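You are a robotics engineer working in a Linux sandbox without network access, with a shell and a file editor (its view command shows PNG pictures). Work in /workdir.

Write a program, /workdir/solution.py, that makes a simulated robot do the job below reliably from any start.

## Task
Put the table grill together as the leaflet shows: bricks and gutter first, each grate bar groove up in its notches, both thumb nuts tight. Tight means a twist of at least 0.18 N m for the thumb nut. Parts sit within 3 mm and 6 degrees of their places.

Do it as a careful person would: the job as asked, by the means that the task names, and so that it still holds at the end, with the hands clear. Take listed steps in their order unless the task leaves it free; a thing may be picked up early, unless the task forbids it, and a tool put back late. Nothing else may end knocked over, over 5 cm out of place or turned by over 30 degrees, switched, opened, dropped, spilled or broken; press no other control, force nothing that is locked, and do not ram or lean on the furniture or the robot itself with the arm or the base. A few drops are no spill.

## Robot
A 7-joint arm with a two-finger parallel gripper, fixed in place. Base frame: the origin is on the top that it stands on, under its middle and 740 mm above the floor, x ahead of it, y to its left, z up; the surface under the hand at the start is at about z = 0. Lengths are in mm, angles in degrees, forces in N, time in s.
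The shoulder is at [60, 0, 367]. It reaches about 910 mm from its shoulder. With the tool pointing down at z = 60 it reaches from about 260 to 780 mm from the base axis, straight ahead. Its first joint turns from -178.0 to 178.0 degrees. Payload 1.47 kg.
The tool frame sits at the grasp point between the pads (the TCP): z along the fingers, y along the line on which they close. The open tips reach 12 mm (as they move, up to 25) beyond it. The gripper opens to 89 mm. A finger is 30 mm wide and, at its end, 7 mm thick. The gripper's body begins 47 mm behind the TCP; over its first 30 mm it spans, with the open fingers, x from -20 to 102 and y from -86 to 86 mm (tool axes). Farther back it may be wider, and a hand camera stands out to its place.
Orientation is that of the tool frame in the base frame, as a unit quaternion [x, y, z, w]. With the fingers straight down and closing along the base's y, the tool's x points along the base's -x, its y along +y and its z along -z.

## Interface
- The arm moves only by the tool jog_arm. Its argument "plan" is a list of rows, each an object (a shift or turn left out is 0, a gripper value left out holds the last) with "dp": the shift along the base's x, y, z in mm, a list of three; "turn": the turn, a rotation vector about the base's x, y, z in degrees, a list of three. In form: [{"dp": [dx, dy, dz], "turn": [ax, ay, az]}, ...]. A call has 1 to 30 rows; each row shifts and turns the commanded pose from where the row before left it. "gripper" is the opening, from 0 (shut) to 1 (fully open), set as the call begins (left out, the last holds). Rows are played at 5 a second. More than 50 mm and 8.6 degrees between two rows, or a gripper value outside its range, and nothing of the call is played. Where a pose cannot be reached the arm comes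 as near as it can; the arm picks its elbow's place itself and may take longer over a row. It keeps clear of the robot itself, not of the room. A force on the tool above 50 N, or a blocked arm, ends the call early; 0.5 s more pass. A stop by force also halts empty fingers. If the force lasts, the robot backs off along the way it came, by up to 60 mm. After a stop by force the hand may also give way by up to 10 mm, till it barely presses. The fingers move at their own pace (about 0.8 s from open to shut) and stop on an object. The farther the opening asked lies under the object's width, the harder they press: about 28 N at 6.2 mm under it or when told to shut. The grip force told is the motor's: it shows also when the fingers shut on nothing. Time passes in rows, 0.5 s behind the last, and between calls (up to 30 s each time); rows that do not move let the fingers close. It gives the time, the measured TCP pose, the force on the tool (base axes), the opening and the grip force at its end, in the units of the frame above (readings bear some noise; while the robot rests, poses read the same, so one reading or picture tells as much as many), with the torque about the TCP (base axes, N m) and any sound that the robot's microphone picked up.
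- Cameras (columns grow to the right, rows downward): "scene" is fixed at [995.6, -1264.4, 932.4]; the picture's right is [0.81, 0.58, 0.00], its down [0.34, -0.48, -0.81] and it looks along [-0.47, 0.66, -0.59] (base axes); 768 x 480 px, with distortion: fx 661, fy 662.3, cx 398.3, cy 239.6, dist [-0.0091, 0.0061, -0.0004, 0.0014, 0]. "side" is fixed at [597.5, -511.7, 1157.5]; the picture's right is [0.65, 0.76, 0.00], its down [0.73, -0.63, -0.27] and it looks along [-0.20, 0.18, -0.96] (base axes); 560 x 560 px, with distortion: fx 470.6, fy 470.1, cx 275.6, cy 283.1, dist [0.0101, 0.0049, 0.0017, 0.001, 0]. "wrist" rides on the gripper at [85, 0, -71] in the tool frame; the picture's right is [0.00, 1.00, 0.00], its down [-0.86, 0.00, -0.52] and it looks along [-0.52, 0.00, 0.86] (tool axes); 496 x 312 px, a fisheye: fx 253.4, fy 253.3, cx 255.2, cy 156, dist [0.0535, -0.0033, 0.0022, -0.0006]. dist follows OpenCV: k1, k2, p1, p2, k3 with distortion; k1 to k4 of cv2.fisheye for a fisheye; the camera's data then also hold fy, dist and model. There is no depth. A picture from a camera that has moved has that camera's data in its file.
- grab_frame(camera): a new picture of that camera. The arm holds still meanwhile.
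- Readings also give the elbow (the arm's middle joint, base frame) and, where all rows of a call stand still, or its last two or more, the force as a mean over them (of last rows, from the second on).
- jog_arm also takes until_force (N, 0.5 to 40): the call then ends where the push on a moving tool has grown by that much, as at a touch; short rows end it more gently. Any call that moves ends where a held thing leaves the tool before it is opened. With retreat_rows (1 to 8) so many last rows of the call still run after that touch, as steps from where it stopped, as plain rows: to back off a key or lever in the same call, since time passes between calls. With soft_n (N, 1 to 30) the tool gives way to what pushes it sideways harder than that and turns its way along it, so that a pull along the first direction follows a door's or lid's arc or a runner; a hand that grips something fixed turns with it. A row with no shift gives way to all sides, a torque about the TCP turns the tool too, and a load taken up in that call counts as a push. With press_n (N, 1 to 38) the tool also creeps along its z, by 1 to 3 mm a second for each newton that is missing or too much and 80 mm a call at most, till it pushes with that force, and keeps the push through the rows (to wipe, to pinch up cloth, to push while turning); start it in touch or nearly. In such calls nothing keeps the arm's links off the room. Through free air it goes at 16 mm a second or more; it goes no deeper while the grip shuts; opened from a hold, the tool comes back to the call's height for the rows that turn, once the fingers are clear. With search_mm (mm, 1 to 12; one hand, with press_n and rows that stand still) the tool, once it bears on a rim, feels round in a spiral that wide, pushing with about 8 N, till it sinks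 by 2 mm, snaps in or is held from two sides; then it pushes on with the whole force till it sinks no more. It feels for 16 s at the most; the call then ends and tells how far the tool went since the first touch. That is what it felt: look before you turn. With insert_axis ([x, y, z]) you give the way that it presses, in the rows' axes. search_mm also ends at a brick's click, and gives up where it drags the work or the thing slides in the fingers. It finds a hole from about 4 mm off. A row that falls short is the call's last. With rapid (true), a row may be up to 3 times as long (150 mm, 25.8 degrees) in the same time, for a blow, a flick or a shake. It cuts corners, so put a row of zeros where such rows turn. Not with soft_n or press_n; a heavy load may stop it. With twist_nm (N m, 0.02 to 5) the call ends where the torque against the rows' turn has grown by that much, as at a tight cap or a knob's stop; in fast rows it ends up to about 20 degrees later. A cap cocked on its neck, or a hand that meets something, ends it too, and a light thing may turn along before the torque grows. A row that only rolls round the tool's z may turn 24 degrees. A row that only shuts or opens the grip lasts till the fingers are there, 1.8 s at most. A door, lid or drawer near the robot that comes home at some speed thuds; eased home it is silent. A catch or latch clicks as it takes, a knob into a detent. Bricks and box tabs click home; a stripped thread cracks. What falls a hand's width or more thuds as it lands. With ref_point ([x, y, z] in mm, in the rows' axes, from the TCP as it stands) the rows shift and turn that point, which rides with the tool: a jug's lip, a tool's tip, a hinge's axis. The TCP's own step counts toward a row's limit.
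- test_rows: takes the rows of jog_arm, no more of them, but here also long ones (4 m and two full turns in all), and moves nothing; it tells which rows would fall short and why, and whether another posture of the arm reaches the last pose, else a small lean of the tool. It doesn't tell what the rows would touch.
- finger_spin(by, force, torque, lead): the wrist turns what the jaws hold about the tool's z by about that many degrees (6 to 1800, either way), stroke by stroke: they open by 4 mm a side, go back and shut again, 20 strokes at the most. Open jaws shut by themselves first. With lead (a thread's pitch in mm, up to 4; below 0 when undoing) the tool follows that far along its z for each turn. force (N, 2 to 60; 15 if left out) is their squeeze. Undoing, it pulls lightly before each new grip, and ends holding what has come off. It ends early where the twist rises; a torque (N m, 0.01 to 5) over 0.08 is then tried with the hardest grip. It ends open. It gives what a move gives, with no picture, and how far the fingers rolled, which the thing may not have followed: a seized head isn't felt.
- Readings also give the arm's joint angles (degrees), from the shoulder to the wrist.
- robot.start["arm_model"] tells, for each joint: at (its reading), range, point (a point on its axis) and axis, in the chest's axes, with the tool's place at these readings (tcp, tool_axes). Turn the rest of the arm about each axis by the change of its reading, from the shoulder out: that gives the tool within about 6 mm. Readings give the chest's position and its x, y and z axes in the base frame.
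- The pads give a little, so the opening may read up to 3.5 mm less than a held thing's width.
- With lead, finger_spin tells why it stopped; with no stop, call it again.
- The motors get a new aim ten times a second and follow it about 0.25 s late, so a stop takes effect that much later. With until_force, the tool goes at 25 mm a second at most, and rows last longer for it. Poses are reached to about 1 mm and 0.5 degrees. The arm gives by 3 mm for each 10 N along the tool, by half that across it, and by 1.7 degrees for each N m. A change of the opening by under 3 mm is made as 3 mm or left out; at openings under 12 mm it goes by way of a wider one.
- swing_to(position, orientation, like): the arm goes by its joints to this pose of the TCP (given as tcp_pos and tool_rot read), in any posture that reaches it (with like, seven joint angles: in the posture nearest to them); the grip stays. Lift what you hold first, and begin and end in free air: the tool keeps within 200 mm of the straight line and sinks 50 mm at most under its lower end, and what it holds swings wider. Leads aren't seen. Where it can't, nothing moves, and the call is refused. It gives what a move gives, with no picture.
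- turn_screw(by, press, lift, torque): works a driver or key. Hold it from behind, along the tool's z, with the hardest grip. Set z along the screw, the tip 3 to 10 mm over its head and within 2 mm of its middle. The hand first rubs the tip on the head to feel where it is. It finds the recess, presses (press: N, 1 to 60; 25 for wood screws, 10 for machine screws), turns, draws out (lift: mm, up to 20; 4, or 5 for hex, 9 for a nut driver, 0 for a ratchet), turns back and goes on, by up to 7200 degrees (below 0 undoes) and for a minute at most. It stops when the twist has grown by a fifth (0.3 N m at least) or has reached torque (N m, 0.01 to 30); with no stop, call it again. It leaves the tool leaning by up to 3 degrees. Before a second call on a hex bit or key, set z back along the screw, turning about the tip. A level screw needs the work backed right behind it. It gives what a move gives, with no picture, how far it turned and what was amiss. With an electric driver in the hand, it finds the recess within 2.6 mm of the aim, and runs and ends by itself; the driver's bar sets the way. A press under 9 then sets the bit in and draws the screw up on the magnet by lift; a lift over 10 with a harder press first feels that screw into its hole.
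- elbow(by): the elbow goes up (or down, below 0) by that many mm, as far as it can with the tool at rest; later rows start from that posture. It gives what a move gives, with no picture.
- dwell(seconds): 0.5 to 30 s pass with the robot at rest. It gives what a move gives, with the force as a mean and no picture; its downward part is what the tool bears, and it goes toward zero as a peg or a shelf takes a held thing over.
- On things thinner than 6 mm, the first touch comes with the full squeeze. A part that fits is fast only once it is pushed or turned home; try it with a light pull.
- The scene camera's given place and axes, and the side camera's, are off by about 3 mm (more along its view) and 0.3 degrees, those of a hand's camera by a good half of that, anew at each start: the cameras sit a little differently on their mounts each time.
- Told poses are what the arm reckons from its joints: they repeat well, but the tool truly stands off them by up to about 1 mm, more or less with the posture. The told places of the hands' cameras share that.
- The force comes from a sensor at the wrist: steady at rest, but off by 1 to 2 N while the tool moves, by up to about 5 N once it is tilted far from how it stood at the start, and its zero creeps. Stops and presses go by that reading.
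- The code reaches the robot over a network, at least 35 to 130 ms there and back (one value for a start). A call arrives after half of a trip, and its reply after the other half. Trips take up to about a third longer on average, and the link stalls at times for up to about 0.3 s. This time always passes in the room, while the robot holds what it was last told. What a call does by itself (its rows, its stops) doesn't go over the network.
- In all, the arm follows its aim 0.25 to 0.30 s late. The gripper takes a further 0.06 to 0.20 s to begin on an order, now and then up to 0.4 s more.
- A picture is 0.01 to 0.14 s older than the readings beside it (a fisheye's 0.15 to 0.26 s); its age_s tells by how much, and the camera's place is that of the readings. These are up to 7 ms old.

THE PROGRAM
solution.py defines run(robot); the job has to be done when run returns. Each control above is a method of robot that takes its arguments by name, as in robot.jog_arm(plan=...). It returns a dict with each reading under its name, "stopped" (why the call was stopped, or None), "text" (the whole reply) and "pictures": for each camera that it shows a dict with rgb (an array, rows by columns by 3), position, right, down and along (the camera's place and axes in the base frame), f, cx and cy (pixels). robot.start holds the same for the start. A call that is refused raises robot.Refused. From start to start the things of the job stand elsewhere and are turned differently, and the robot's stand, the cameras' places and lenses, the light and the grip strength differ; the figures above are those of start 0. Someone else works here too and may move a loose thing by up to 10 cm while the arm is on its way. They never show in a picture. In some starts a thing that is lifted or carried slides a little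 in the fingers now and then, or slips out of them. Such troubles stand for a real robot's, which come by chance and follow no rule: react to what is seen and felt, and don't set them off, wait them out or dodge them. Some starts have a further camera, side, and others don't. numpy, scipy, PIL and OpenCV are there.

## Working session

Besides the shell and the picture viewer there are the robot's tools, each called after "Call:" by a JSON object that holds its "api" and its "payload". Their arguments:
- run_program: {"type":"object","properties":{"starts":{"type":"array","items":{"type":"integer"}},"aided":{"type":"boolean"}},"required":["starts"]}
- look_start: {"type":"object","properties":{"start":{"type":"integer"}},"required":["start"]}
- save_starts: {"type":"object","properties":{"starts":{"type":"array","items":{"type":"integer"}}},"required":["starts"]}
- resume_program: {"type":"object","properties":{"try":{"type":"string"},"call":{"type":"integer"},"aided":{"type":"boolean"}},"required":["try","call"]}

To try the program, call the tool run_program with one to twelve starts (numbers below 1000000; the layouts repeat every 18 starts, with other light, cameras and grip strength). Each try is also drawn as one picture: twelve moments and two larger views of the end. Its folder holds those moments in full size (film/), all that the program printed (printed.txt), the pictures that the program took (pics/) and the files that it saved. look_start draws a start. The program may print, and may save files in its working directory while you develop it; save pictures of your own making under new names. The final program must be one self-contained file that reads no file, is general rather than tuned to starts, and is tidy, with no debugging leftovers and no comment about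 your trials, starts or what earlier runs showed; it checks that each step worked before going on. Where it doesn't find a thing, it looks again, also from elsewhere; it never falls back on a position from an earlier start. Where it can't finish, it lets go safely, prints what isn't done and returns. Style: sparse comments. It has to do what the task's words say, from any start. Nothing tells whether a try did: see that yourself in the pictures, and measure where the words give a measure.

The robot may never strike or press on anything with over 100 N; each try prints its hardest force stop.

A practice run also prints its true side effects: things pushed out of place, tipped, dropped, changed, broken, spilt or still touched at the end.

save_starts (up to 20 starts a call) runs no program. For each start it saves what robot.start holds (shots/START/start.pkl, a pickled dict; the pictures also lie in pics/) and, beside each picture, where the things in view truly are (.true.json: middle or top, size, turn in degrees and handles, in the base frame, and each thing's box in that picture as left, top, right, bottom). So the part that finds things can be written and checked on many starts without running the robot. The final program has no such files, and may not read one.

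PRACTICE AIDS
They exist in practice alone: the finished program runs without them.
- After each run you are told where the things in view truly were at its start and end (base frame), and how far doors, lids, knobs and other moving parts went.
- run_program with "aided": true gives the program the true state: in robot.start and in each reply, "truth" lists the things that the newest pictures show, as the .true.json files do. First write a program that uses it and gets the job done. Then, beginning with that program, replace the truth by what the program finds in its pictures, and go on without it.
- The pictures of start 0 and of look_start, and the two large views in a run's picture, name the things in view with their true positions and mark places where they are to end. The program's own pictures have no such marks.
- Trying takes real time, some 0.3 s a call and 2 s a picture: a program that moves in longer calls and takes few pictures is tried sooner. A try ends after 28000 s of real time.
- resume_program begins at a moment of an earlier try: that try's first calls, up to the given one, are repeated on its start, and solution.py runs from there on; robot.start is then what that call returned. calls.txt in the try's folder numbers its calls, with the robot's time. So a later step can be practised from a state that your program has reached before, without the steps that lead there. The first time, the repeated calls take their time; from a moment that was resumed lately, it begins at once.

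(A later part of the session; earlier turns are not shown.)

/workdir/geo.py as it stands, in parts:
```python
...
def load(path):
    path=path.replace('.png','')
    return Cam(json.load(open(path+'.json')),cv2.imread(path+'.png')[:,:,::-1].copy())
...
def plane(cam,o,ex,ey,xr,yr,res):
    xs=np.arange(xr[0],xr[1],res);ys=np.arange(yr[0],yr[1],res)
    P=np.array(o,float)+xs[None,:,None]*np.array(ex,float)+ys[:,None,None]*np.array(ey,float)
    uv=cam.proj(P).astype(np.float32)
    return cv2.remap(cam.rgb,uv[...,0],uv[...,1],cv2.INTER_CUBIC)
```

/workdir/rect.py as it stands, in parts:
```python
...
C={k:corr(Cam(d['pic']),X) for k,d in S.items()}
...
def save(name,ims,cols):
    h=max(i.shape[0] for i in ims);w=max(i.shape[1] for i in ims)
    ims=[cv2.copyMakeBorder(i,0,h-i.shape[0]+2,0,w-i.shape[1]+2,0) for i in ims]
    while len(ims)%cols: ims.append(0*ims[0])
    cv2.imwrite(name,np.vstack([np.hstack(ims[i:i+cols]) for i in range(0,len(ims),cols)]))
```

```bash
cd /workdir && cat ba.py rect.py dimfit.py dbox.py mont.py up.py; cat solution.py | tail -60
```

```text
import pickle,glob,numpy as np,cv2,itertools,sys
from geo import *
from scipy.optimize import least_squares
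from scipy.spatial.transform import Rotation as Rot
np.set_printoptions(precision=3,suppress=True)
MOUNT=np.array([[0,1,0],[-0.8558,0,-0.5173],[-0.5173,0,0.8558]])
def snaps(*runs):
    S={}
    for r in runs:
        for f in sorted(glob.glob(r+'/snap_*.pkl')):
            d=pickle.load(open(f,'rb'))
            if d['pic']['model']=='fisheye': d['pic']['position']=d['pic']['position']-np.array([0.45,-0.42,0.1])
            S[f.split('snap_')[1][:-4]]=d
    return S
def corr(c,x):
    import copy; c=copy.copy(c); c.pos=c.pos+x[:3]@c.R; c.R=Rot.from_rotvec(np.radians(x[3:6])).as_matrix().T@c.R; return c
if __name__=='__main__':
    S={k:d for k,d in snaps('runs/006_start0').items() if k[:2] not in ('hs','ht','hw')}
    C={k:Cam(d['pic']) for k,d in S.items()}
    for k in list(S)[:5]:
        R=Rot.from_quat(S[k]['q']); print(R.inv().apply(C[k].pos-S[k]['tcp']),R.inv().apply(C[k].R[2]),S[k]['pic']['age_s'])
    sift=cv2.SIFT_create(contrastThreshold=0.02); F={}
    for k,c in C.items():
        g=cv2.cvtColor(c.rgb,cv2.COLOR_RGB2GRAY); g=(255*(g/255.)**0.7).astype('uint8')
        m=np.full(g.shape,255,'uint8'); m[195:,:175]=0; m[195:,335:]=0
        kp,de=sift.detectAndCompute(g,m); uv=np.array([p.pt for p in kp])-0.25
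        F[k]=(uv,de,c.ray(uv)@c.R.T)
    bf=cv2.BFMatcher(); M=[]
    names=list(C)
    for i,j in itertools.combinations(range(len(names)),2):
        a,b=names[i],names[j]
        base=C[b].pos-C[a].pos
        if np.linalg.norm(base)<40: continue
        ms=[m for m,n in bf.knnMatch(F[a][1],F[b][1],2) if m.distance<0.7*n.distance]
        for m in ms:
            ra=F[a][2][m.queryIdx];rb=F[b][2][m.trainIdx]
            da=ra@C[a].R;db=rb@C[b].R;n=np.cross(da,db);s=np.linalg.norm(n)
            if s<0.15: continue
            t=np.cross(base,db)@n/s**2;t2=np.cross(base,da)@n/s**2
            if t<80 or t2<80 or abs(base@n/s)>5: continue
            M.append((i,j,*ra,*rb,t+t2))
    M=np.array(M);print(len(M))
    P=np.array([C[k].pos for k in names]);RR=np.array([C[k].R for k in names])
    I=M[:,0].astype(int);J=M[:,1].astype(int)
    def res(x):
        Q=Rot.from_rotvec(np.radians(x[3:6])).as_matrix().T
        p=P+np.einsum('j,njk->nk',x[:3],RR);R=Q@RR
        da=np.einsum('nj,njk->nk',M[:,2:5],R[I]);db=np.einsum('nj,njk->nk',M[:,5:8],R[J])
        n=np.cross(da,db);n/=np.linalg.norm(n,axis=1,keepdims=True)
        return ((p[J]-p[I])*n).sum(1)/M[:,8]*2*253
    print(np.median(abs(res(np.zeros(6)))))
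    r=least_squares(res,np.zeros(6),loss='cauchy',f_scale=0.5);print(r.x,np.median(abs(r.fun)))
    np.save('he0.npy',r.x)
from ba import *
S=snaps('runs/006_start0'); X=np.load('he0.npy')
C={k:corr(Cam(d['pic']),X) for k,d in S.items()}
def frame(x,y,yaw): return np.array([x,y,0.]),Rot.from_euler('z',yaw,degrees=True).as_matrix()
BOX=frame(273-19*0.996,-298+19*0.087,85)
def rv(cam,F,ax,val,xr,yr,res=0.25,g=0.55,grid=10,label=''):
    o,R=F; i,j={'z':(0,1),'u':(1,2),'v':(0,2)}[ax]; k=3-i-j
    im=plane(cam,o+R[:,k]*val,R[:,i],-R[:,j],xr,(-yr[1],-yr[0]),res)
    im=np.ascontiguousarray((255*(im/255.)**g).astype('uint8')[:,:,::-1])
    for x in range(int(np.ceil(xr[0]/grid))*grid,int(xr[1]),grid):
        px=int(round((x-xr[0])/res))
        for y in range(int(np.ceil(yr[0]/grid))*grid,int(yr[1]),grid):
            py=int(round((yr[1]-y)/res)); cv2.drawMarker(im,(px,py),(0,0,255),cv2.MARKER_CROSS,3)
        if x%(2*grid)==0: cv2.putText(im,str(x),(px-10,im.shape[0]-3),0,0.4,(0,255,255),1)
    for y in range(int(np.ceil(yr[0]/grid))*grid,int(yr[1]),grid):
        cv2.putText(im,str(y),(0,int((yr[1]-y)/res)+4),0,0.4,(0,255,255),1)
    cv2.putText(im,f'{label} {ax}={val}',(40,14),0,0.5,(0,255,0),1)
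    return im
def save(name,ims,cols):
    h=max(i.shape[0] for i in ims);w=max(i.shape[1] for i in ims)
    ims=[cv2.copyMakeBorder(i,0,h-i.shape[0]+2,0,w-i.shape[1]+2,0) for i in ims]
    while len(ims)%cols: ims.append(0*ims[0])
    cv2.imwrite(name,np.vstack([np.hstack(ims[i:i+cols]) for i in range(0,len(ims),cols)]))
# development only: fits the coordinates of a cuboid model to many views
from ba import *
from scipy import sparse
import itertools
def mirror(cubs,ax):
    out=[]
    for c in cubs:
        c=np.array(c,float).reshape(3,2); out.append(c)
        m=c.copy(); m[ax]=-c[ax,::-1]
        if not np.allclose(m,c): out.append(m)
    return out
def edges(cubs,step=2.5):
    cubs=np.array(cubs); P=[];A=[]
    for c in cubs:
        for a in range(3):
            b,d=[i for i in range(3) if i!=a]
            L=c[a,1]-c[a,0]
            if L<5: continue
            n=max(1,int((L-2)/step)); t=c[a,0]+1+(L-2)*(np.arange(n)+.5)/n
            for i,j in itertools.product((0,1),(0,1)):
                p=np.zeros((n,3));p[:,a]=t;p[:,b]=c[b,i];p[:,d]=c[d,j]
                cnt=0
                for s,r in itertools.product((-.1,.1),(-.1,.1)):
                    q=p.copy();q[:,b]+=s;q[:,d]+=r
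                    cnt=cnt+((q[:,None]>=cubs[:,:,0])&(q[:,None]<=cubs[:,:,1])).all(2).any(1)
                k=cnt==1;P.append(p[k]);A+=[a]*k.sum()
    return np.vstack(P),np.array(A)
def hidden(P,eye,cubs):
    d=eye-P;d/=np.linalg.norm(d,axis=1,keepdims=True);d[abs(d)<1e-9]=1e-9
    t=(np.array(cubs)[None]+np.array([.05,-.05])-P[:,None,:,None])/d[:,None,:,None]
    lo=t.min(3).max(2);hi=t.max(3).min(2)
    return ((hi>lo)&(hi>0)).any(1)
def search(img,uv,n,r):
    s=np.arange(-r-1.5,r+1.51,0.25);t=np.stack([-n[:,1],n[:,0]],1)
    prof=0
    for k in(-1,0,1):
        q=(uv+k*1.2*t)[:,None]+s[None,:,None]*n[:,None]
        prof=prof+cv2.remap(img,q[...,0].astype('f4'),q[...,1].astype('f4'),cv2.INTER_CUBIC)/3
    dv=prof[:,4:]-prof[:,:-4];g=np.linalg.norm(dv,axis=2);s=s[2:-2]
    pk=(g[:,1:-1]>=g[:,:-2])&(g[:,1:-1]>g[:,2:])
    sc=g[:,1:-1]*pk*np.exp(-.5*(s[1:-1]/r)**2)*(abs(s[1:-1])<=r);i=sc.argmax(1)+1;j=np.arange(len(i))
    a,b,c=g[j,i-1],g[j,i],g[j,i+1]
    return s[i]+0.25*0.5*(a-c)/np.minimum(a-2*b+c,-1e-6),b*(sc.max(1)>0),np.sign(dv[j,i].sum(1))
def dimfit(cubs,sym,F,cams,X,fixed=(),occl=(),show=None,ming=8,step=2.5):
    cubs=np.array(cubs); P0,A=edges(cubs,step)
    key=lambda a,v:(a,round(abs(v) if a in sym else v,2))
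    keys=sorted({key(a,v) for c in cubs for a in range(3) for v in c[a]});K=len(keys)
    idx=np.array([[keys.index(key(a,p[a])) if a!=e else -1 for a in range(3)] for p,e in zip(P0,A)])
    sg=np.where(np.isin(np.arange(3),sym),np.sign(P0),1)*(idx>=0)
    V=len(cams);x=np.zeros(K+6+6+1+6*V)
    sig=np.r_[[0.01 if k in fixed else 3 for k in keys],3,3,0.3,0.05,0.05,2,.7,.7,.7,.1,.1,.1,0.5,np.tile([.35,.35,.35,.04,.04,.04],V)]
    o,R=F
    def world(x):
        Q=Rot.from_rotvec(np.radians(x[K+3:K+6])).as_matrix()@R
        return (P0+x[idx]*sg)@Q.T+o+x[K:K+3],Q
    camv=lambda x,v: corr(cams[v],X+x[K+6:K+12]+x[K+13+6*v:K+19+6*v])
    imgs=[(255*(c.rgb/255.)**0.7).astype('f4') for c in cams]
    for r in (3.5,2.5,1.8,1.5,1.2,1.2):
        W,Q=world(x);H=np.diag(1/sig**2);g=-x/sig**2;allr=[];cnt=np.zeros(K);vis=[]
        for v in range(V):
            c=camv(x,v);uv=c.proj(W);t=c.proj(W+Q.T[A]*.5)-uv;tl=np.linalg.norm(t,axis=1)
            n=np.stack([-t[:,1],t[:,0]],1)/tl[:,None]
            ok=(uv>4).all(1)&(uv<[491,307]).all(1)&~hidden(P0,(c.pos-o)@R,list(cubs)+list(occl))&(tl*np.linalg.norm(W-c.pos,axis=1)>45)
            ok&=~((uv[:,1]>190)&(((uv[:,0]>40)&(uv[:,0]<175))|((uv[:,0]>335)&(uv[:,0]<470))))
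            if ok.sum()<5: continue
            off,st,pol=search(imgs[v],uv[ok],n[ok],r);e=off-x[K+12]*pol
            w=(st>ming)*np.minimum(st/25,1)**2/(1+(e/0.5)**2)/0.6**2
            J=np.zeros((ok.sum(),len(x)));f=lambda W,c:((c.proj(W[ok])-uv[ok])*n[ok]).sum(1)
            G=np.stack([f(W+Q[:,a]*.01,c)/.01 for a in range(3)],1)
            for a in range(3):
                m=idx[ok,a]>=0;J[np.nonzero(m)[0],idx[ok,a][m]]+=(G[:,a]*sg[ok,a])[m]
            for k in list(range(K,K+12))+list(range(K+13+6*v,K+19+6*v)):
                y=x.copy();y[k]+=.01;J[:,k]=f(world(y)[0],camv(y,v))/.01
            J[:,K+12]=pol;H+=J.T@(J*w[:,None]);g+=J.T@(w*e);allr+=list(e[st>ming]);cnt+=((J[:,:K]!=0)*(w>0.5)[:,None]).sum(0)
            vis.append((v,uv[ok],uv[ok]+off[:,None]*n[ok],st>ming))
        x+=np.linalg.solve(H,g)
    sd=np.sqrt(np.diag(np.linalg.inv(H)))
    print('median',np.median(np.abs(allr)),'pose',x[K:K+6],'he',X+x[K+6:K+12],'bias',x[K+12],'view sd',x[K+13:].reshape(-1,6).std(0))
    for a in range(3): print('uvz'[a],'  '.join(f'{k[1]:g}->{k[1]+x[i]:.2f}({sd[i]:.2f},{int(cnt[i])})' for i,k in enumerate(keys) if k[0]==a and cnt[i]>0))
    if show:
        ims=[]
        for v,uv,m,k in vis:
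            if v not in show: continue
            im=cv2.resize(imgs[v].astype('u1')[:,:,::-1],None,fx=2,fy=2,interpolation=cv2.INTER_CUBIC)
            for p,kk in zip(uv,k): cv2.circle(im,tuple(np.round(p*2+.5).astype(int)),0,(0,255,0) if kk else (0,0,255),-1)
            ims.append(im)
        cv2.imwrite('v/a.png',np.vstack([np.hstack(ims[i:i+2]) for i in range(0,len(ims),2)]))
    return x[K:K+6],[camv(x,v) for v in range(V)]
from dimfit import *
from rect import BOX,S,X
cubs=mirror([(126,130,-85,85,25,78),(126,130,-85,-69,78,100),(126,130,-61,21,78,100),(126,130,29,85,78,100),
(-126,126,81,85,25,100),(-126,126,-85,-81,25,74),(-126,126,-81,81,25,29),
(-120,120,28,31,29,35),(-120,120,-31,-28,29,35),(38,41,-28,28,29,35),(117,120,-28,28,29,35),
(130,178,-50,50,71,75),(102,125,-131,-85,43,46),(102,125,-131,-128,46,56),(102,125,-99,-96,46,56),(122,125,-128,-99,46,56),
(96,111,90,93,58,92),(111,114,85,93,58,97)],0)
names=[k for k in S if k[0] in 'fegb' and k[:2] not in('ba','br') or k=='top']
print(names)
cams=[Cam(S[k]['pic']) for k in names]
o,R=BOX
x,cs=dimfit(cubs,[0],(o+R@[0,1,0],R),cams,X,fixed=[(1,50)],show=[names.index(k) for k in ('f0','e3','b1','f6')])
pickle.dump((x,dict(zip(names,cs))),open('boxfit.pkl','wb'))
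import sys,cv2,pickle,numpy as np
# mont.py run out scale cols names...
run,out,s,cols=sys.argv[1],sys.argv[2],float(sys.argv[3]),int(sys.argv[4])
ims=[]
for n in sys.argv[5:]:
    rot=n.endswith('^'); n=n.rstrip('^')
    im=pickle.load(open(f'{run}/snap_{n}.pkl','rb'))['pic']['rgb'][:,:,::-1]
    if rot: im=im[::-1,::-1]
    if 'G' in __import__('os').environ: im=(255*(im/255.)**float(__import__('os').environ['G'])).astype('uint8')
    im=cv2.resize(np.ascontiguousarray(im),None,fx=s,fy=s,interpolation=cv2.INTER_CUBIC)
    cv2.putText(im,n,(4,16),0,0.6,(0,255,255),2); ims.append(im)
while len(ims)%cols: ims.append(0*ims[0])
cv2.imwrite(out,np.vstack([np.hstack(ims[i:i+cols]) for i in range(0,len(ims),cols)]))
import sys,cv2
# up.py src dst scale [l t r b]
im=cv2.imread(sys.argv[1]); s=float(sys.argv[3])
if len(sys.argv)>4:
    l,t,r,b=map(int,sys.argv[4:8]); im=im[t:b,l:r]
cv2.imwrite(sys.argv[2],cv2.resize(im,None,fx=s,fy=s,interpolation=cv2.INTER_CUBIC))
    def view(s,name,target,dist,psi,pitch=0,roll=0):
        R=down(psi,pitch,roll); p=np.array(target,float)-R.apply(CAMA)*dist-R.apply(CAMP)
        if s.swing(p,psi,pitch,roll): print(name,s.p,s.p-p,s.o['joint angles']); return s.snap(name)
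def run(robot):
    a=Arm(robot)
    B=Rot.from_euler('z',85,degrees=True); c=np.array([273,-298,0.])+B.apply([0,19,0])
    T=lambda u,v,z: c+B.apply([u,v,z])
    a.swing([350,-350,330],-5)
    a.view('top',T(0,0,60),330,-5,20)
    a.view('f0',T(-100,-85,60),170,-5,10)
    a.view('f1',T(0,-80,60),190,-5,5)
    a.view('f2',T(100,-85,60),170,-5,5)
    a.view('f3',T(110,0,90),170,-5,15)
    a.view('f5',T(-120,0,90),160,-5,25)
    a.view('f6',T(-105,90,90),140,-5,31)
    a.view('f7',T(20,90,90),170,-5,15)
    a.swing([330,-350,260],-5)
    a.view('f8',T(-60,-100,45),200,-5,-25)
    a.swing([330,-350,260],-5)
    a.view('l0',[85,-345,62],175,0,-8)
    a.view('l1',[85,-345,62],165,10,0)
    a.view('l2',[85,-345,62],170,-15,-15)
    a.view('l3',[100,-540,62],160,4,-15)
    a.swing([270,-450,260],-95)
    a.view('e0',T(-150,0,85),190,-95,-20)
    a.view('e1',T(-150,0,90),160,-95,28)
    a.view('e2',T(-110,90,90),155,-95,10)
    a.view('e3',T(-115,-110,60),170,-95,-10)
    a.view('e4',T(0,0,60),210,-95,20)
    a.view('e5',T(130,0,100),170,-95,0)
    a.view('e6',T(100,90,100),170,-95,0)
    a.swing([300,-330,260],-185)
    a.view('b0',T(-90,85,80),150,-185,0)
    a.view('b1',T(-90,85,75),170,-185,-15)
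    a.view('b2',T(-60,85,80),160,-150,-5)
    a.view('b3',T(-60,-40,70),200,-185,0)
    a.swing([300,-330,260],85)
    a.view('g0',T(-120,90,90),160,85,-10)
    a.view('g1',T(-60,-110,60),190,85,-10)
    a.view('g2',T(0,0,60),220,85,0)
    a.swing([330,-400,260],85)
    a.view('bar0',[370,-535,20],150,95,-25)
    a.view('bar1',[440,-535,20],150,95,-10)
    a.swing([400,-500,200],-85,20)
    a.view('bar2',[370,-620,20],170,-85,28)
    a.view('bar3',[300,-690,20],150,-85,20)
    a.swing([400,-400,250],0)
    a.view('brick',[480,-374,20],200,0,28)
    a.view('nut0',[470,-170,10],150,0,20)
    a.view('nut1',[490,-180,10],150,0,-25)
    a.view('han0',[510,-96,20],150,0,28)
    a.swing([430,-50,240],0)
    a.view('r0',[430,-20,25],160,-4,-25)
    a.swing([430,-50,240],-94)
    a.view('r6',[390,-58,25],170,-94,-22)
    a.view('r7',[330,-58,25],200,-94,5)
    a.swing([430,-50,240],-94)
    for nm,g in (('open',1),('shut',0.15)):
        a.swing([520,-560,420],35+90-180); a.jog([STILL]*4,gripper=g); a.snap('hs_'+nm,'scene'); a.snap('hw_'+nm)
        a.swing([520,-560,420],35); a.snap('ht_'+nm,'scene')
```

```bash
cd /workdir && G=0.8 python3 mont.py runs/006_start0 v/a.png 2 2 l0 l1 l2 l3
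```

```text
(no output)
```

View /workdir/v/a.png

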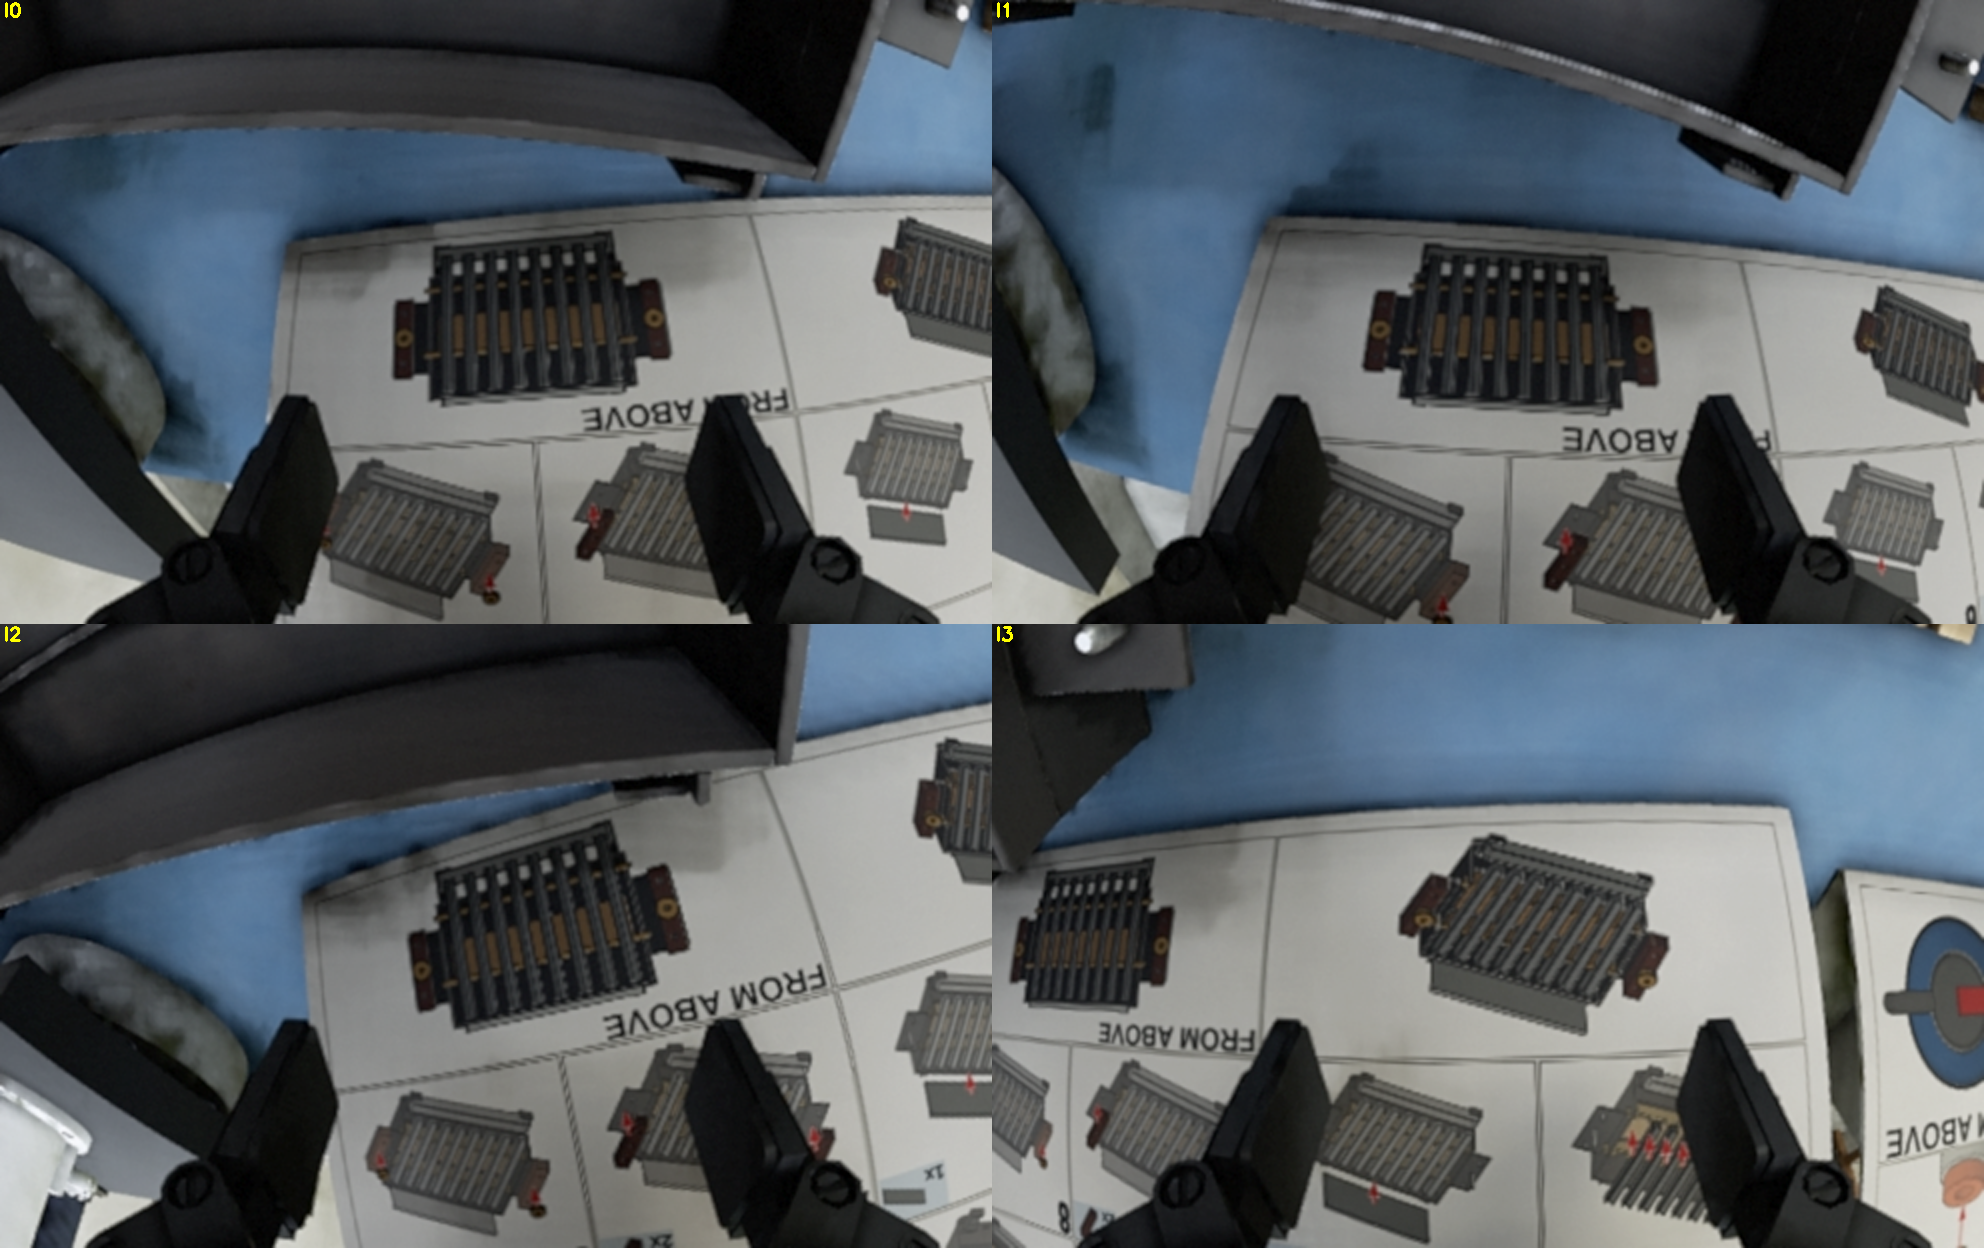

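View /workdir/start0/pics/000_scene.png

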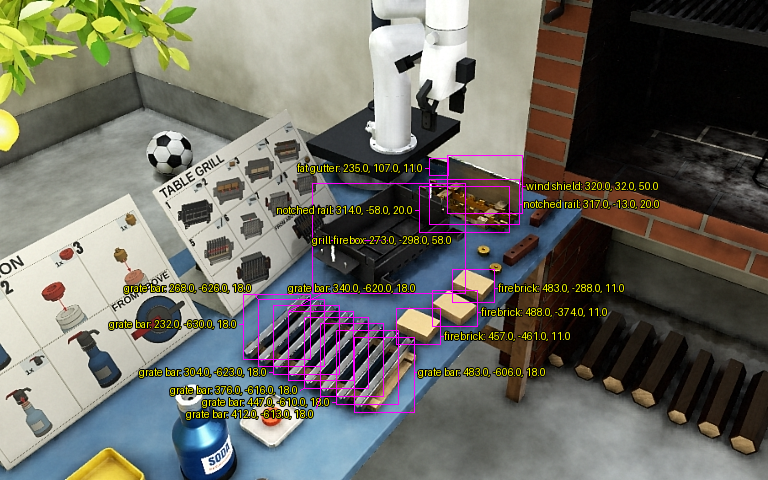

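```bash
cd /workdir && cat > t.py <<'E'
from rect import *
# leaflet plane from corner features
o=lambda k,x,y:(C[k],np.array([(x%992-.5)/2,(y%624-.5)/2]))
A,e=tri([o('l0',654,317),o('l1',1646,346),o('l2',668,908)]);print(A,e)
B,e=tri([o('l0',404,339),o('l1',1380,329),o('l2',422,971)]);print(B,e)
D,e=tri([o('l0',534,444),o('l1',1508,459),o('l2',562,1055)]);print(D,e)
E_,e=tri([o('l0',752,215),o('l1',1743,263)]);print(E_,e)
ex=(A-B)/np.linalg.norm(A-B); n=np.cross(ex,D-B); n/=np.linalg.norm(n); ey=np.cross(n,ex); M=(A+B)/2
s=np.linalg.norm(A-B)/329; print(s,n)
ims=[plane(C[k],M,ex*s,ey*s,(-200,200),(-160,120),0.3).astype('f4') for k in ('l0','l1','l2')]
g=[cv2.cvtColor(i,cv2.COLOR_RGB2GRAY) for i in ims]
out=[ims[0]]
for i in (1,2):
    W=np.eye(3,dtype='f4'); m=np.zeros(g[0].shape,'u1'); m[50:860,40:1290]=255
    cc,W=cv2.findTransformECC(g[0],g[i],W,cv2.MOTION_HOMOGRAPHY,(3,100,1e-6),m,9); print(cc)
    out.append(cv2.warpPerspective(ims[i],W,g[0].shape[::-1],flags=cv2.INTER_LINEAR|cv2.WARP_INVERSE_MAP))
im=np.mean(out,0); im=im+1.0*(im-cv2.GaussianBlur(im,(0,0),5)); im=(255*np.clip(im/200,0,1)**0.6).astype('u1')[:,:,::-1].copy()
np.save('v/above.npy',im)
for v in range(-150,120,10):
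    y=int((v+160)/.3); cv2.line(im,(0,y),(20,y),(0,0,255)); cv2.putText(im,str(v),(22,y+4),0,.4,(0,0,255))
    for u in (-135,-60,0,60,135): x=int((u+200)/.3); cv2.line(im,(x-3,y),(x+3,y),(0,255,255))
cv2.imwrite('v/a.png',im)
E
python3 t.py
```

```text
[  75.083 -400.715   51.047] [array([0.6, 0.5]), array([-0.5, -0.5]), array([-0.,  0.])]
[  64.627 -302.389   50.635] [array([ 0. , -0.2]), array([0.1, 0.4]), array([-0.2, -0. ])]
[  42.532 -353.54    84.926] [array([ 0.3, -0.4]), array([-0.4, -0.1]), array([0.2, 0.5])]
[ 100.33  -451.362   11.078] [array([0.1, 0.1]), array([-0.1, -0.1])]
0.3005497509101054 [-0.775 -0.085 -0.626]
0.9888051061939567
0.985355975096076
```

View /workdir/v/a.png

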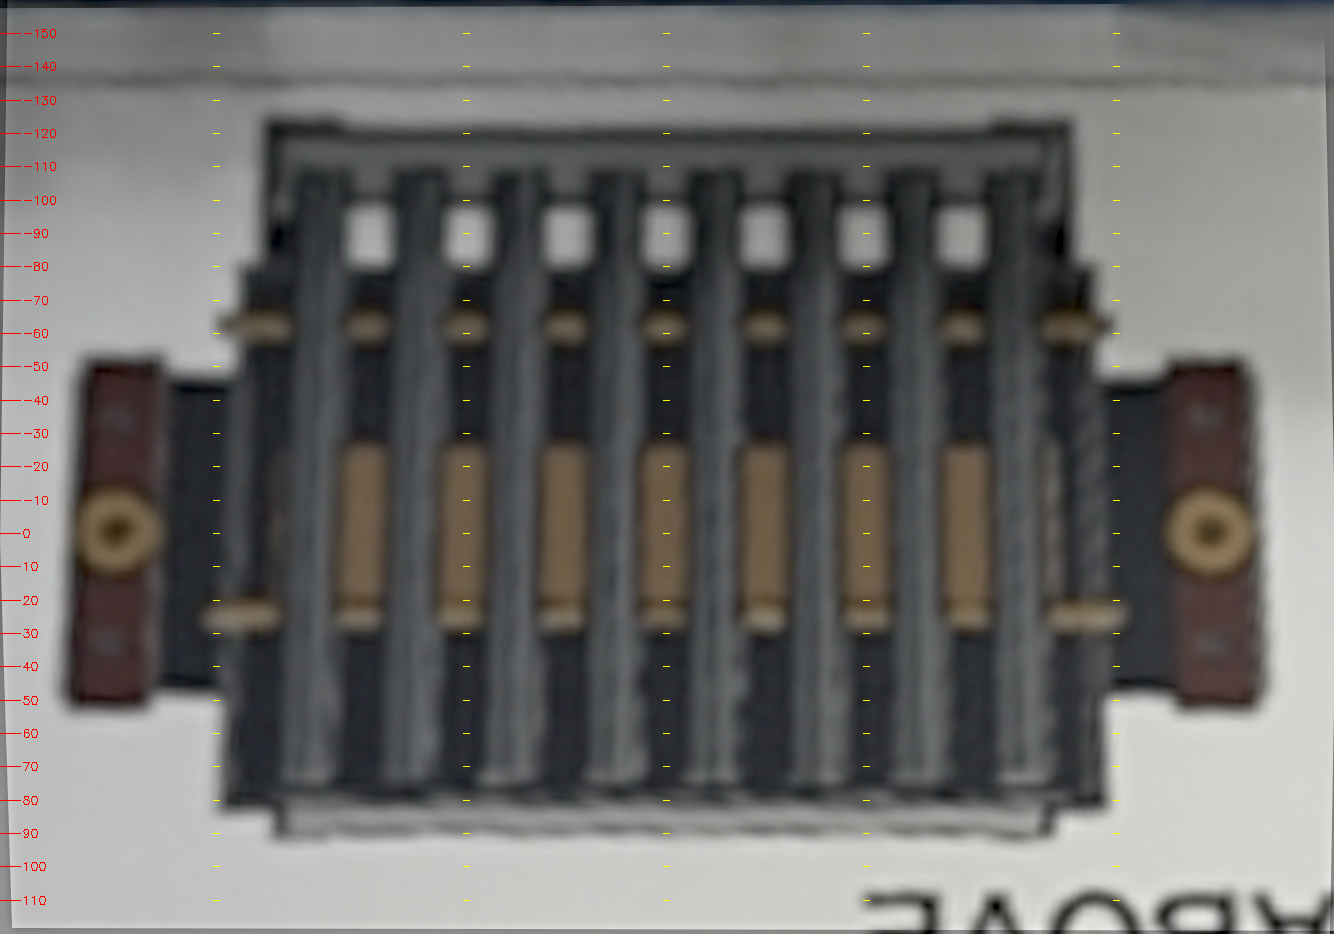

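```bash
cd /workdir && G=0.7 python3 mont.py runs/006_start0 v/a.png 2 2 bar0 bar1 bar2 bar3; G=0.7 python3 mont.py runs/006_start0 v/b.png 2 2 r0 r6 r7 han0
```

```text
(no output)
```

View /workdir/v/a.png

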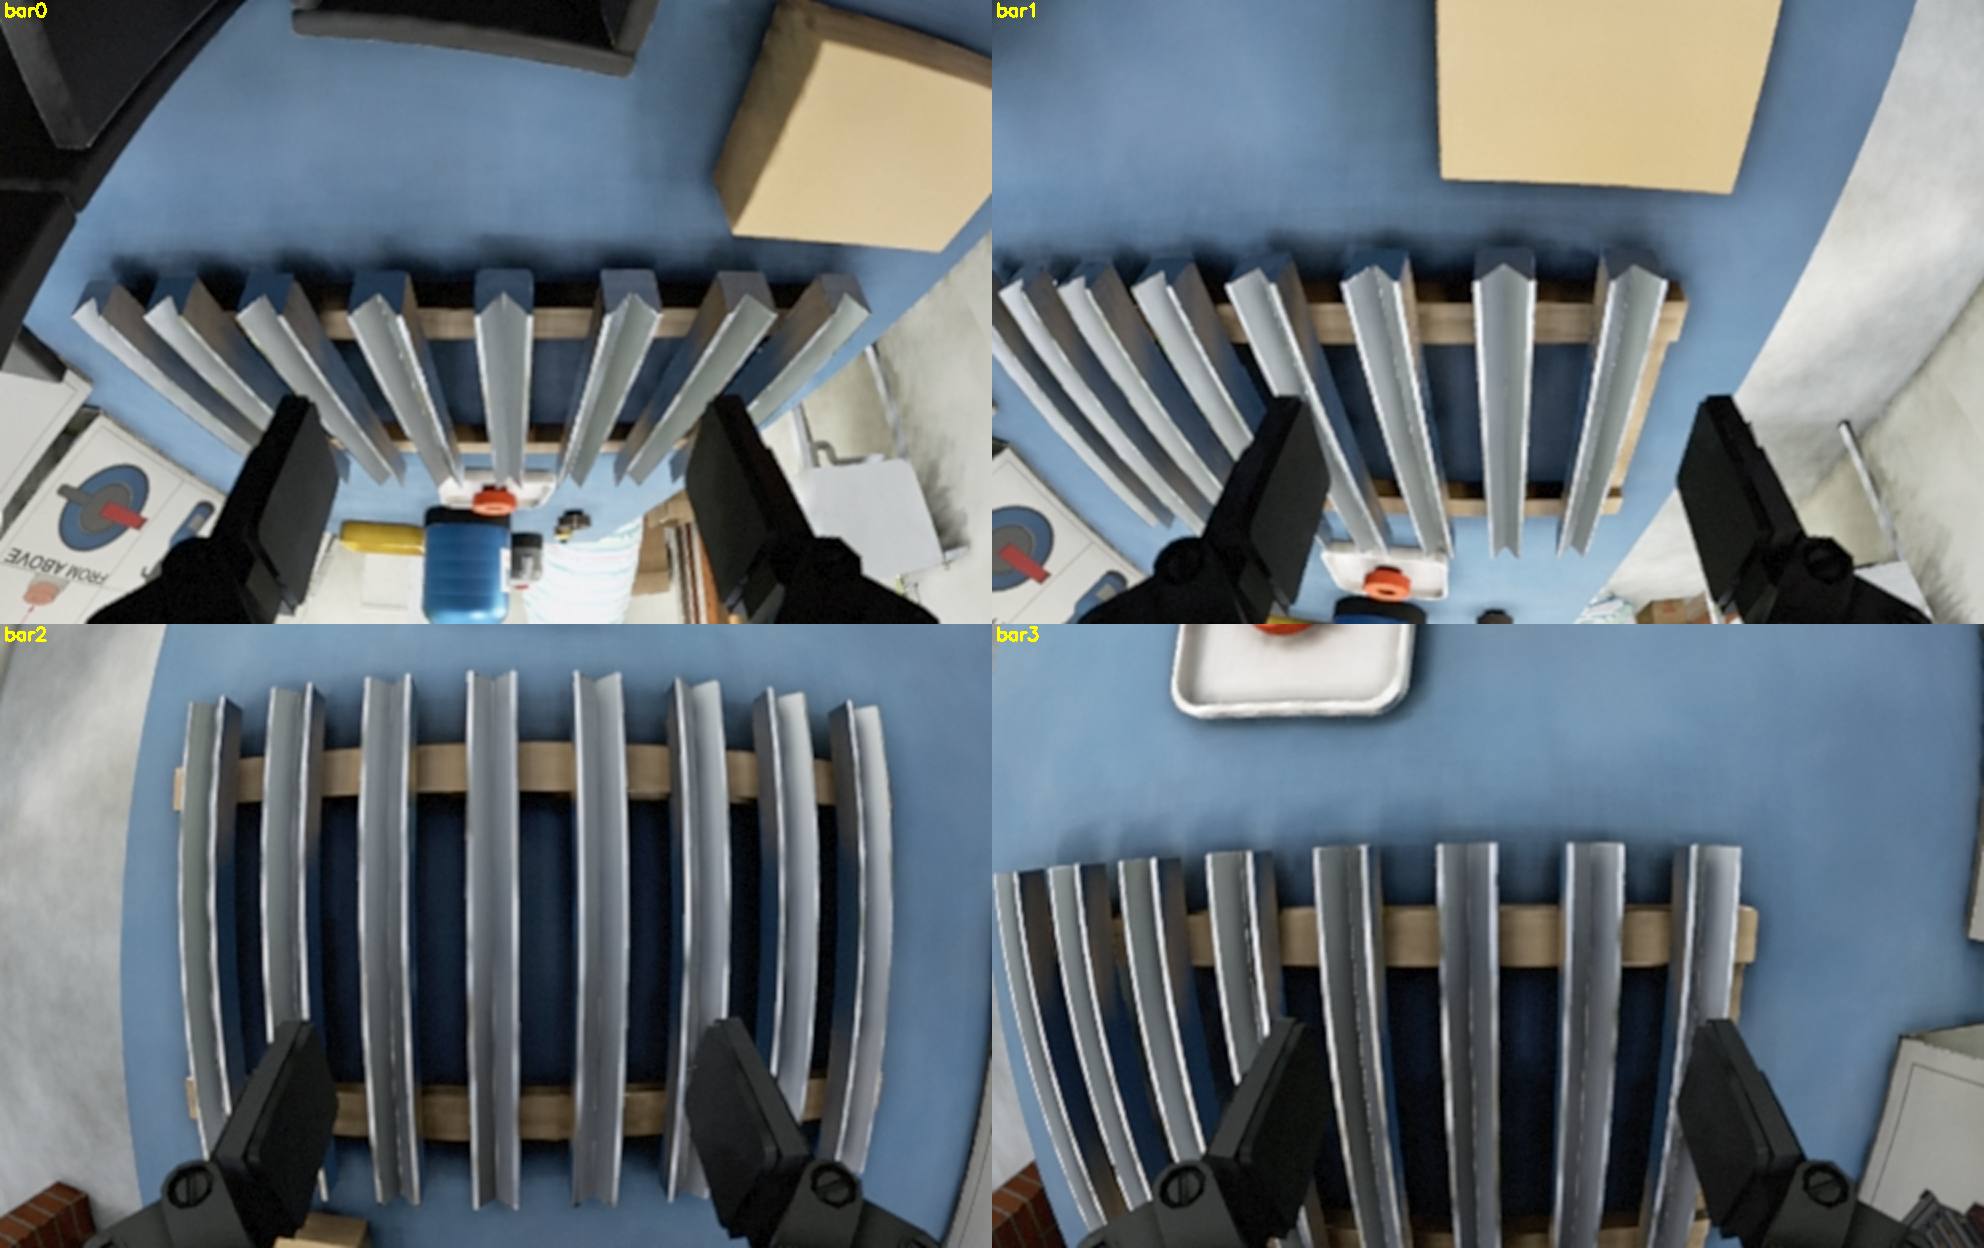

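View /workdir/v/b.png

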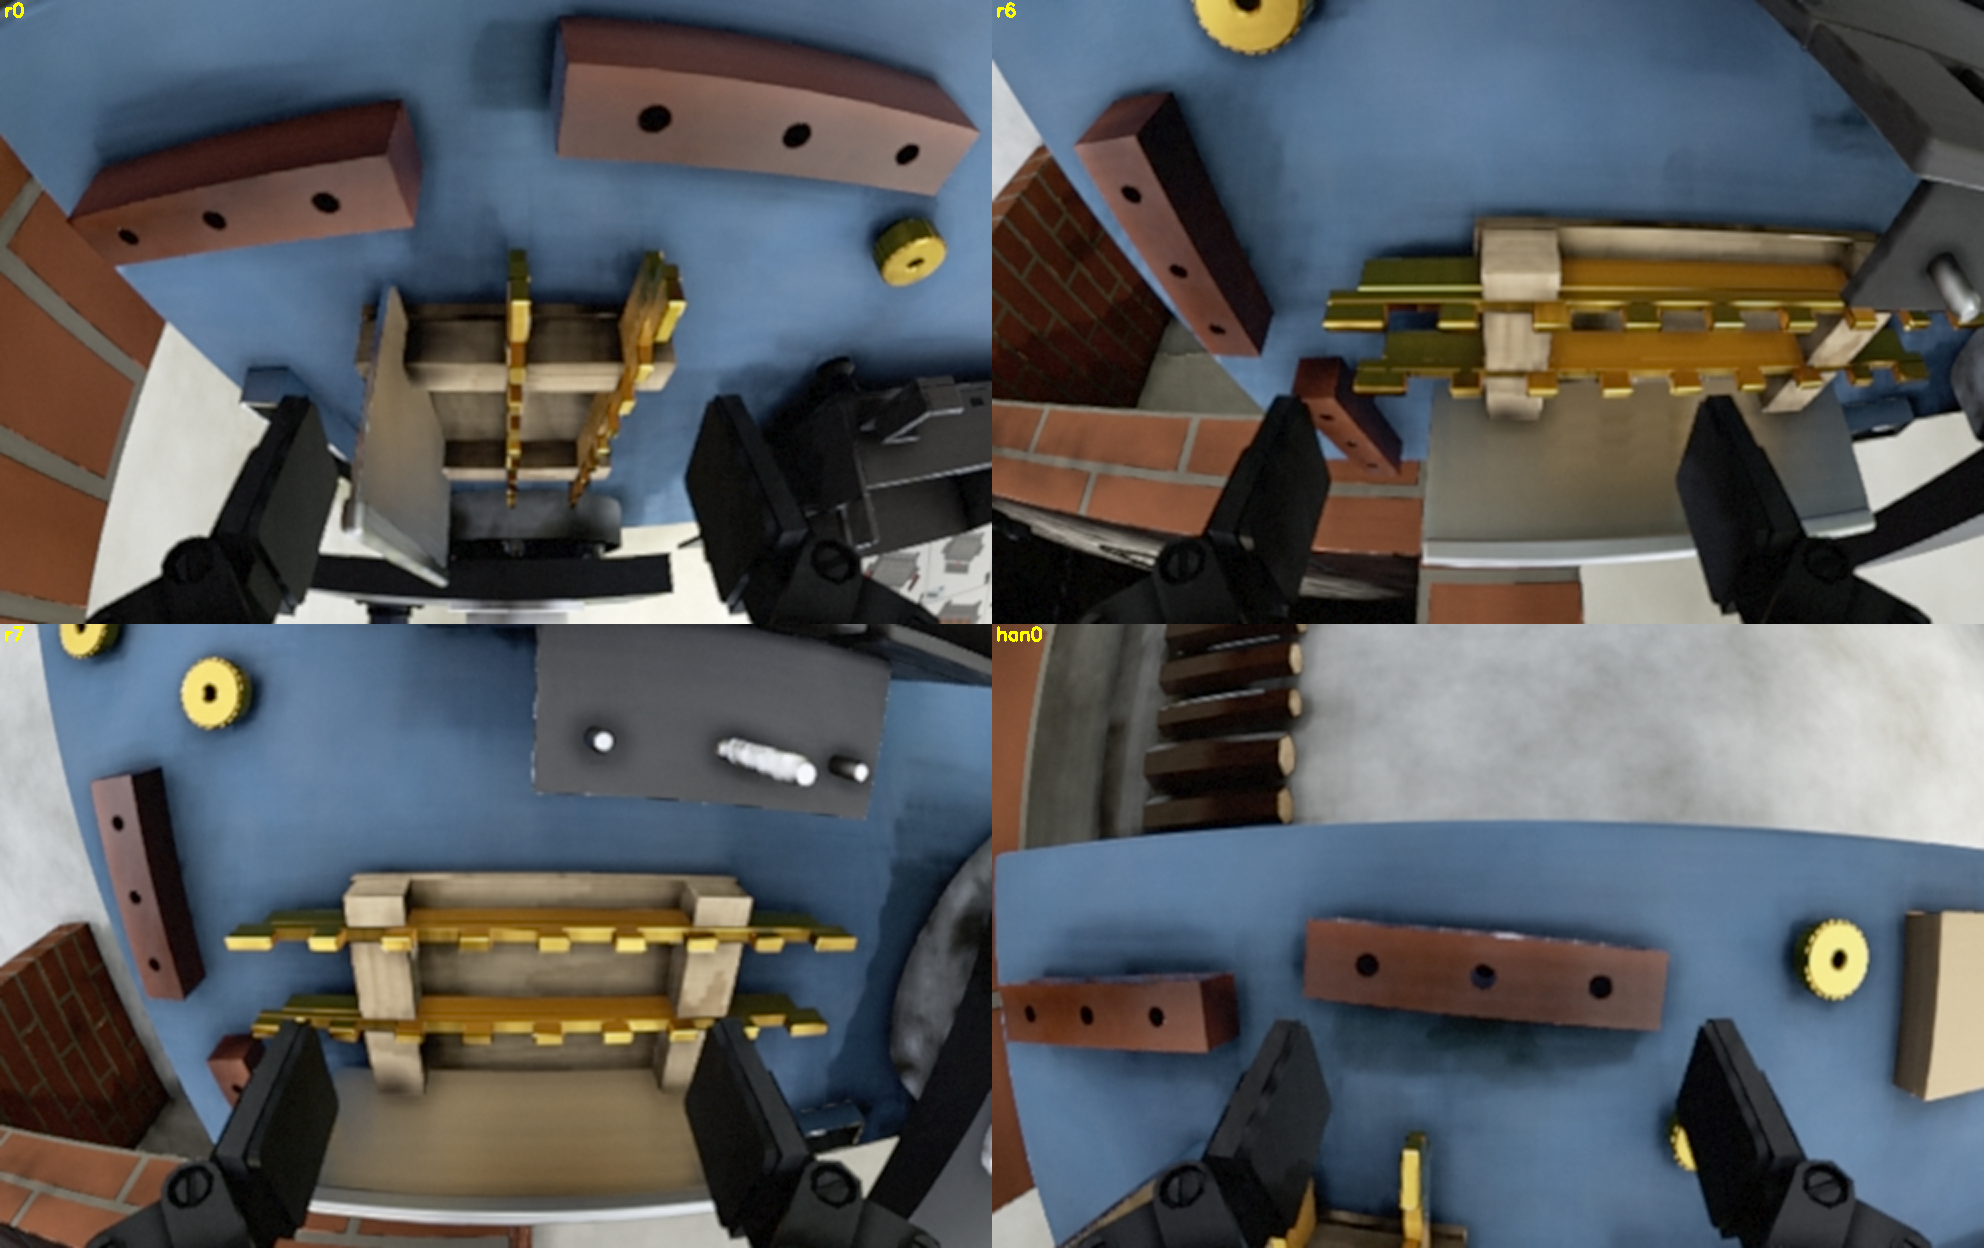

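```bash
cd /workdir && cat runs/006_start0/printed.txt | tail -30; python3 - <<'E'
import json
d=json.load(open('/workdir/start0/pics/000_scene.true.json')) if __import__('os').path.exists('/workdir/start0/pics/000_scene.true.json') else None
import glob
f=glob.glob('/workdir/shots/0/pics/*scene*.true.json')+glob.glob('/workdir/shots/0/*scene*.true.json')
print(f)
for t in json.load(open(f[0])): print(t)
E
ls runs/002* runs/003* | head -80
```

```text
l3 [ 114.6 -539.3  126.4] [-0.43 -0.35  0.3 ] [-79.6, 31.5, -0.1, 109.4, -22.4, 42.9, -66.4]
e0 [ 237.6 -489.7  166.6] [ 0.43 -0.11  0.27] [-71.9, 34.9, -1.5, 93.8, 8.8, 70.1, 17.3]
e1 [ 243.6 -412.6  147.1] [-0.25  0.6  -0.05] [-65.7, 10.9, -3.3, 142.1, -82.1, 11.3, 105.5]
e2 [ 156.  -382.6  149.3] [-0.16  0.29 -0.5 ] [-80.6, 2.3, 4.5, 152.5, -12.8, 16.0, 30.9]
e3 [ 352.3 -436.5  132.8] [ 0.06 -0.06  0.11] [-59.6, 31.6, 1.4, 106.3, 7.0, 50.5, 31.7]
e4 [ 255.3 -281.3  170. ] [-0.05  0.41 -0.19] [-54.8, -11.4, 0.1, 163.3, -46.0, 18.0, 83.4]
e5 [ 265.4 -169.6  174.5] [0.27 0.37 0.13] [-39.0, -23.7, -0.7, 168.5, -0.3, 35.5, 55.5]
e6 [ 172.9 -191.9  174.4] [0.04 0.11 0.03] [-59.1, -36.5, -0.5, 176.5, -0.5, 40.2, 35.7]
b0 [ 168.5 -378.9  137. ] [-0.25  0.32 -0.26] [-72.7, 7.4, -1.3, 144.8, 0.4, 27.7, 110.7]
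b1 [ 139.6 -376.5  146.4] [0.25 0.15 0.38] [-82.2, 4.0, 0.2, 148.0, 31.8, 28.2, 75.0]
b2 [ 161.3 -350.8  145.8] [ 0.34 -0.24  0.06] [-77.0, 2.1, 1.5, 149.3, 9.6, 30.1, 66.2]
b3 [ 270.  -358.1  170.2] [-0.06 -0.13  0.18] [-64.6, 5.5, 4.9, 139.6, -0.7, 35.0, 125.9]
g0 [ 154.9 -398.6  154.9] [ 0.12  0.06 -0.27] [-79.0, 3.5, 2.5, 149.3, -10.7, 18.1, -151.8]
g1 [ 361.  -336.2  147.9] [0.03 0.42 0.17] [-49.3, 11.9, 2.3, 138.0, -18.6, 24.8, -115.4]
g2 [ 256.4 -267.4  177.4] [-0.21 -0.02  0.28] [-53.9, -10.1, 0.2, 156.1, 0.4, 34.1, -139.1]
bar0 [ 368.5 -517.    75.1] [0.04 0.41 0.15] [-60.5, 40.7, -0.7, 110.3, -58.1, 11.3, -100.2]
bar1 [ 439.8 -532.4   77.4] [ 0.05 -0.22 -0.25] [-53.8, 49.9, 0.5, 88.6, -10.3, 33.3, -140.3]
bar2 [ 367.2 -588.1   87. ] [ 0.   -0.11 -0.14] [-64.0, 46.6, 0.2, 98.9, -50.7, 12.6, 68.9]
bar3 [ 297.8 -663.6   70.9] [ 0.1   0.13 -0.44] [-69.0, 55.6, -1.0, 83.9, -12.4, 21.8, 26.4]
brick [ 449.6 -373.9  116.9] [ 0.05  0.1  -0.19] [-46.3, 27.4, 0.6, 122.8, 64.9, 21.4, -105.5]
nut0 [ 443.7 -170.    61.7] [ 0.08 -0.    0.36] [-39.5, 28.1, 0.2, 146.0, -52.2, -16.0, 13.4]
nut1 [ 507.5 -180.3   64.6] [-0.15 -0.3  -0.35] [-18.3, 43.5, -0.4, 98.8, -8.4, 61.6, -13.2]
han0 [476.4 -96.2  66.9] [-0.34 -0.2  -0.27] [-21.8, 29.8, 0.1, 153.1, -19.8, -30.7, -2.2]
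r0 [456.2 -21.7  85.4] [ 0.3   0.11 -0.11] [-3.4, 29.6, 0.2, 119.7, 0.2, 55.8, 0.5]
r6 [387.9 -89.   93. ] [ 0.05 -0.3   0.23] [-23.5, 13.0, 0.4, 147.1, 39.1, 33.9, 35.3]
r7 [329.6 -67.7 126.2] [ 0.29  0.19 -0.07] [-14.8, -9.2, 1.6, 168.2, -12.6, 20.6, 92.7]
ik [520, -560, 420] -55 0 [-50.57  54.86  -0.13  22.92   0.11  92.05   4.38] 36.62360749330897
ik [520, -560, 420] 35 0 [-50.58  54.86  -0.1   22.92   0.09  92.06 -85.62] 36.58447256373612
ik [520, -560, 420] -55 0 [-50.57  54.86  -0.13  22.92   0.11  92.05   4.38] 36.62360749330897
ik [520, -560, 420] 35 0 [-50.58  54.86  -0.1   22.92   0.09  92.06 -85.62] 36.58447256373612
['/workdir/shots/0/pics/000_scene.true.json']
time_s
things
runs/002_start0:
calls.txt
film
film.png
pics
printed.txt
snap_bars.pkl
snap_box0.pkl
snap_box1.pkl
snap_box2.pkl
snap_box3.pkl
snap_box4.pkl
snap_box5.pkl
snap_leaf.pkl
snap_leaf0.pkl
snap_leaf1.pkl
snap_leaf2.pkl
snap_leaf3.pkl
snap_leaf4.pkl
snap_leaf5.pkl
snap_leaf6.pkl
snap_leaf7.pkl
snap_nuts.pkl
snap_rack0.pkl
snap_rack1.pkl
solution.py

runs/003_start0:
calls.txt
film
film.png
pics
printed.txt
snap_b0.pkl
snap_b1.pkl
snap_b2.pkl
snap_b3.pkl
snap_bar0.pkl
snap_bar1.pkl
snap_bar2.pkl
snap_bar3.pkl
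snap_bar4.pkl
snap_bar5.pkl
snap_brick.pkl
snap_e0.pkl
snap_e1.pkl
snap_e2.pkl
snap_e3.pkl
snap_e4.pkl
snap_e5.pkl
snap_f0.pkl
snap_f1.pkl
snap_f2.pkl
snap_f3.pkl
snap_f4.pkl
snap_f5.pkl
snap_f6.pkl
snap_f7.pkl
snap_f8.pkl
snap_han0.pkl
snap_nut0.pkl
snap_nut1.pkl
snap_r0.pkl
snap_r1.pkl
snap_r2.pkl
snap_r3.pkl
snap_r4.pkl
snap_r5.pkl
snap_r6.pkl
solution.py
```

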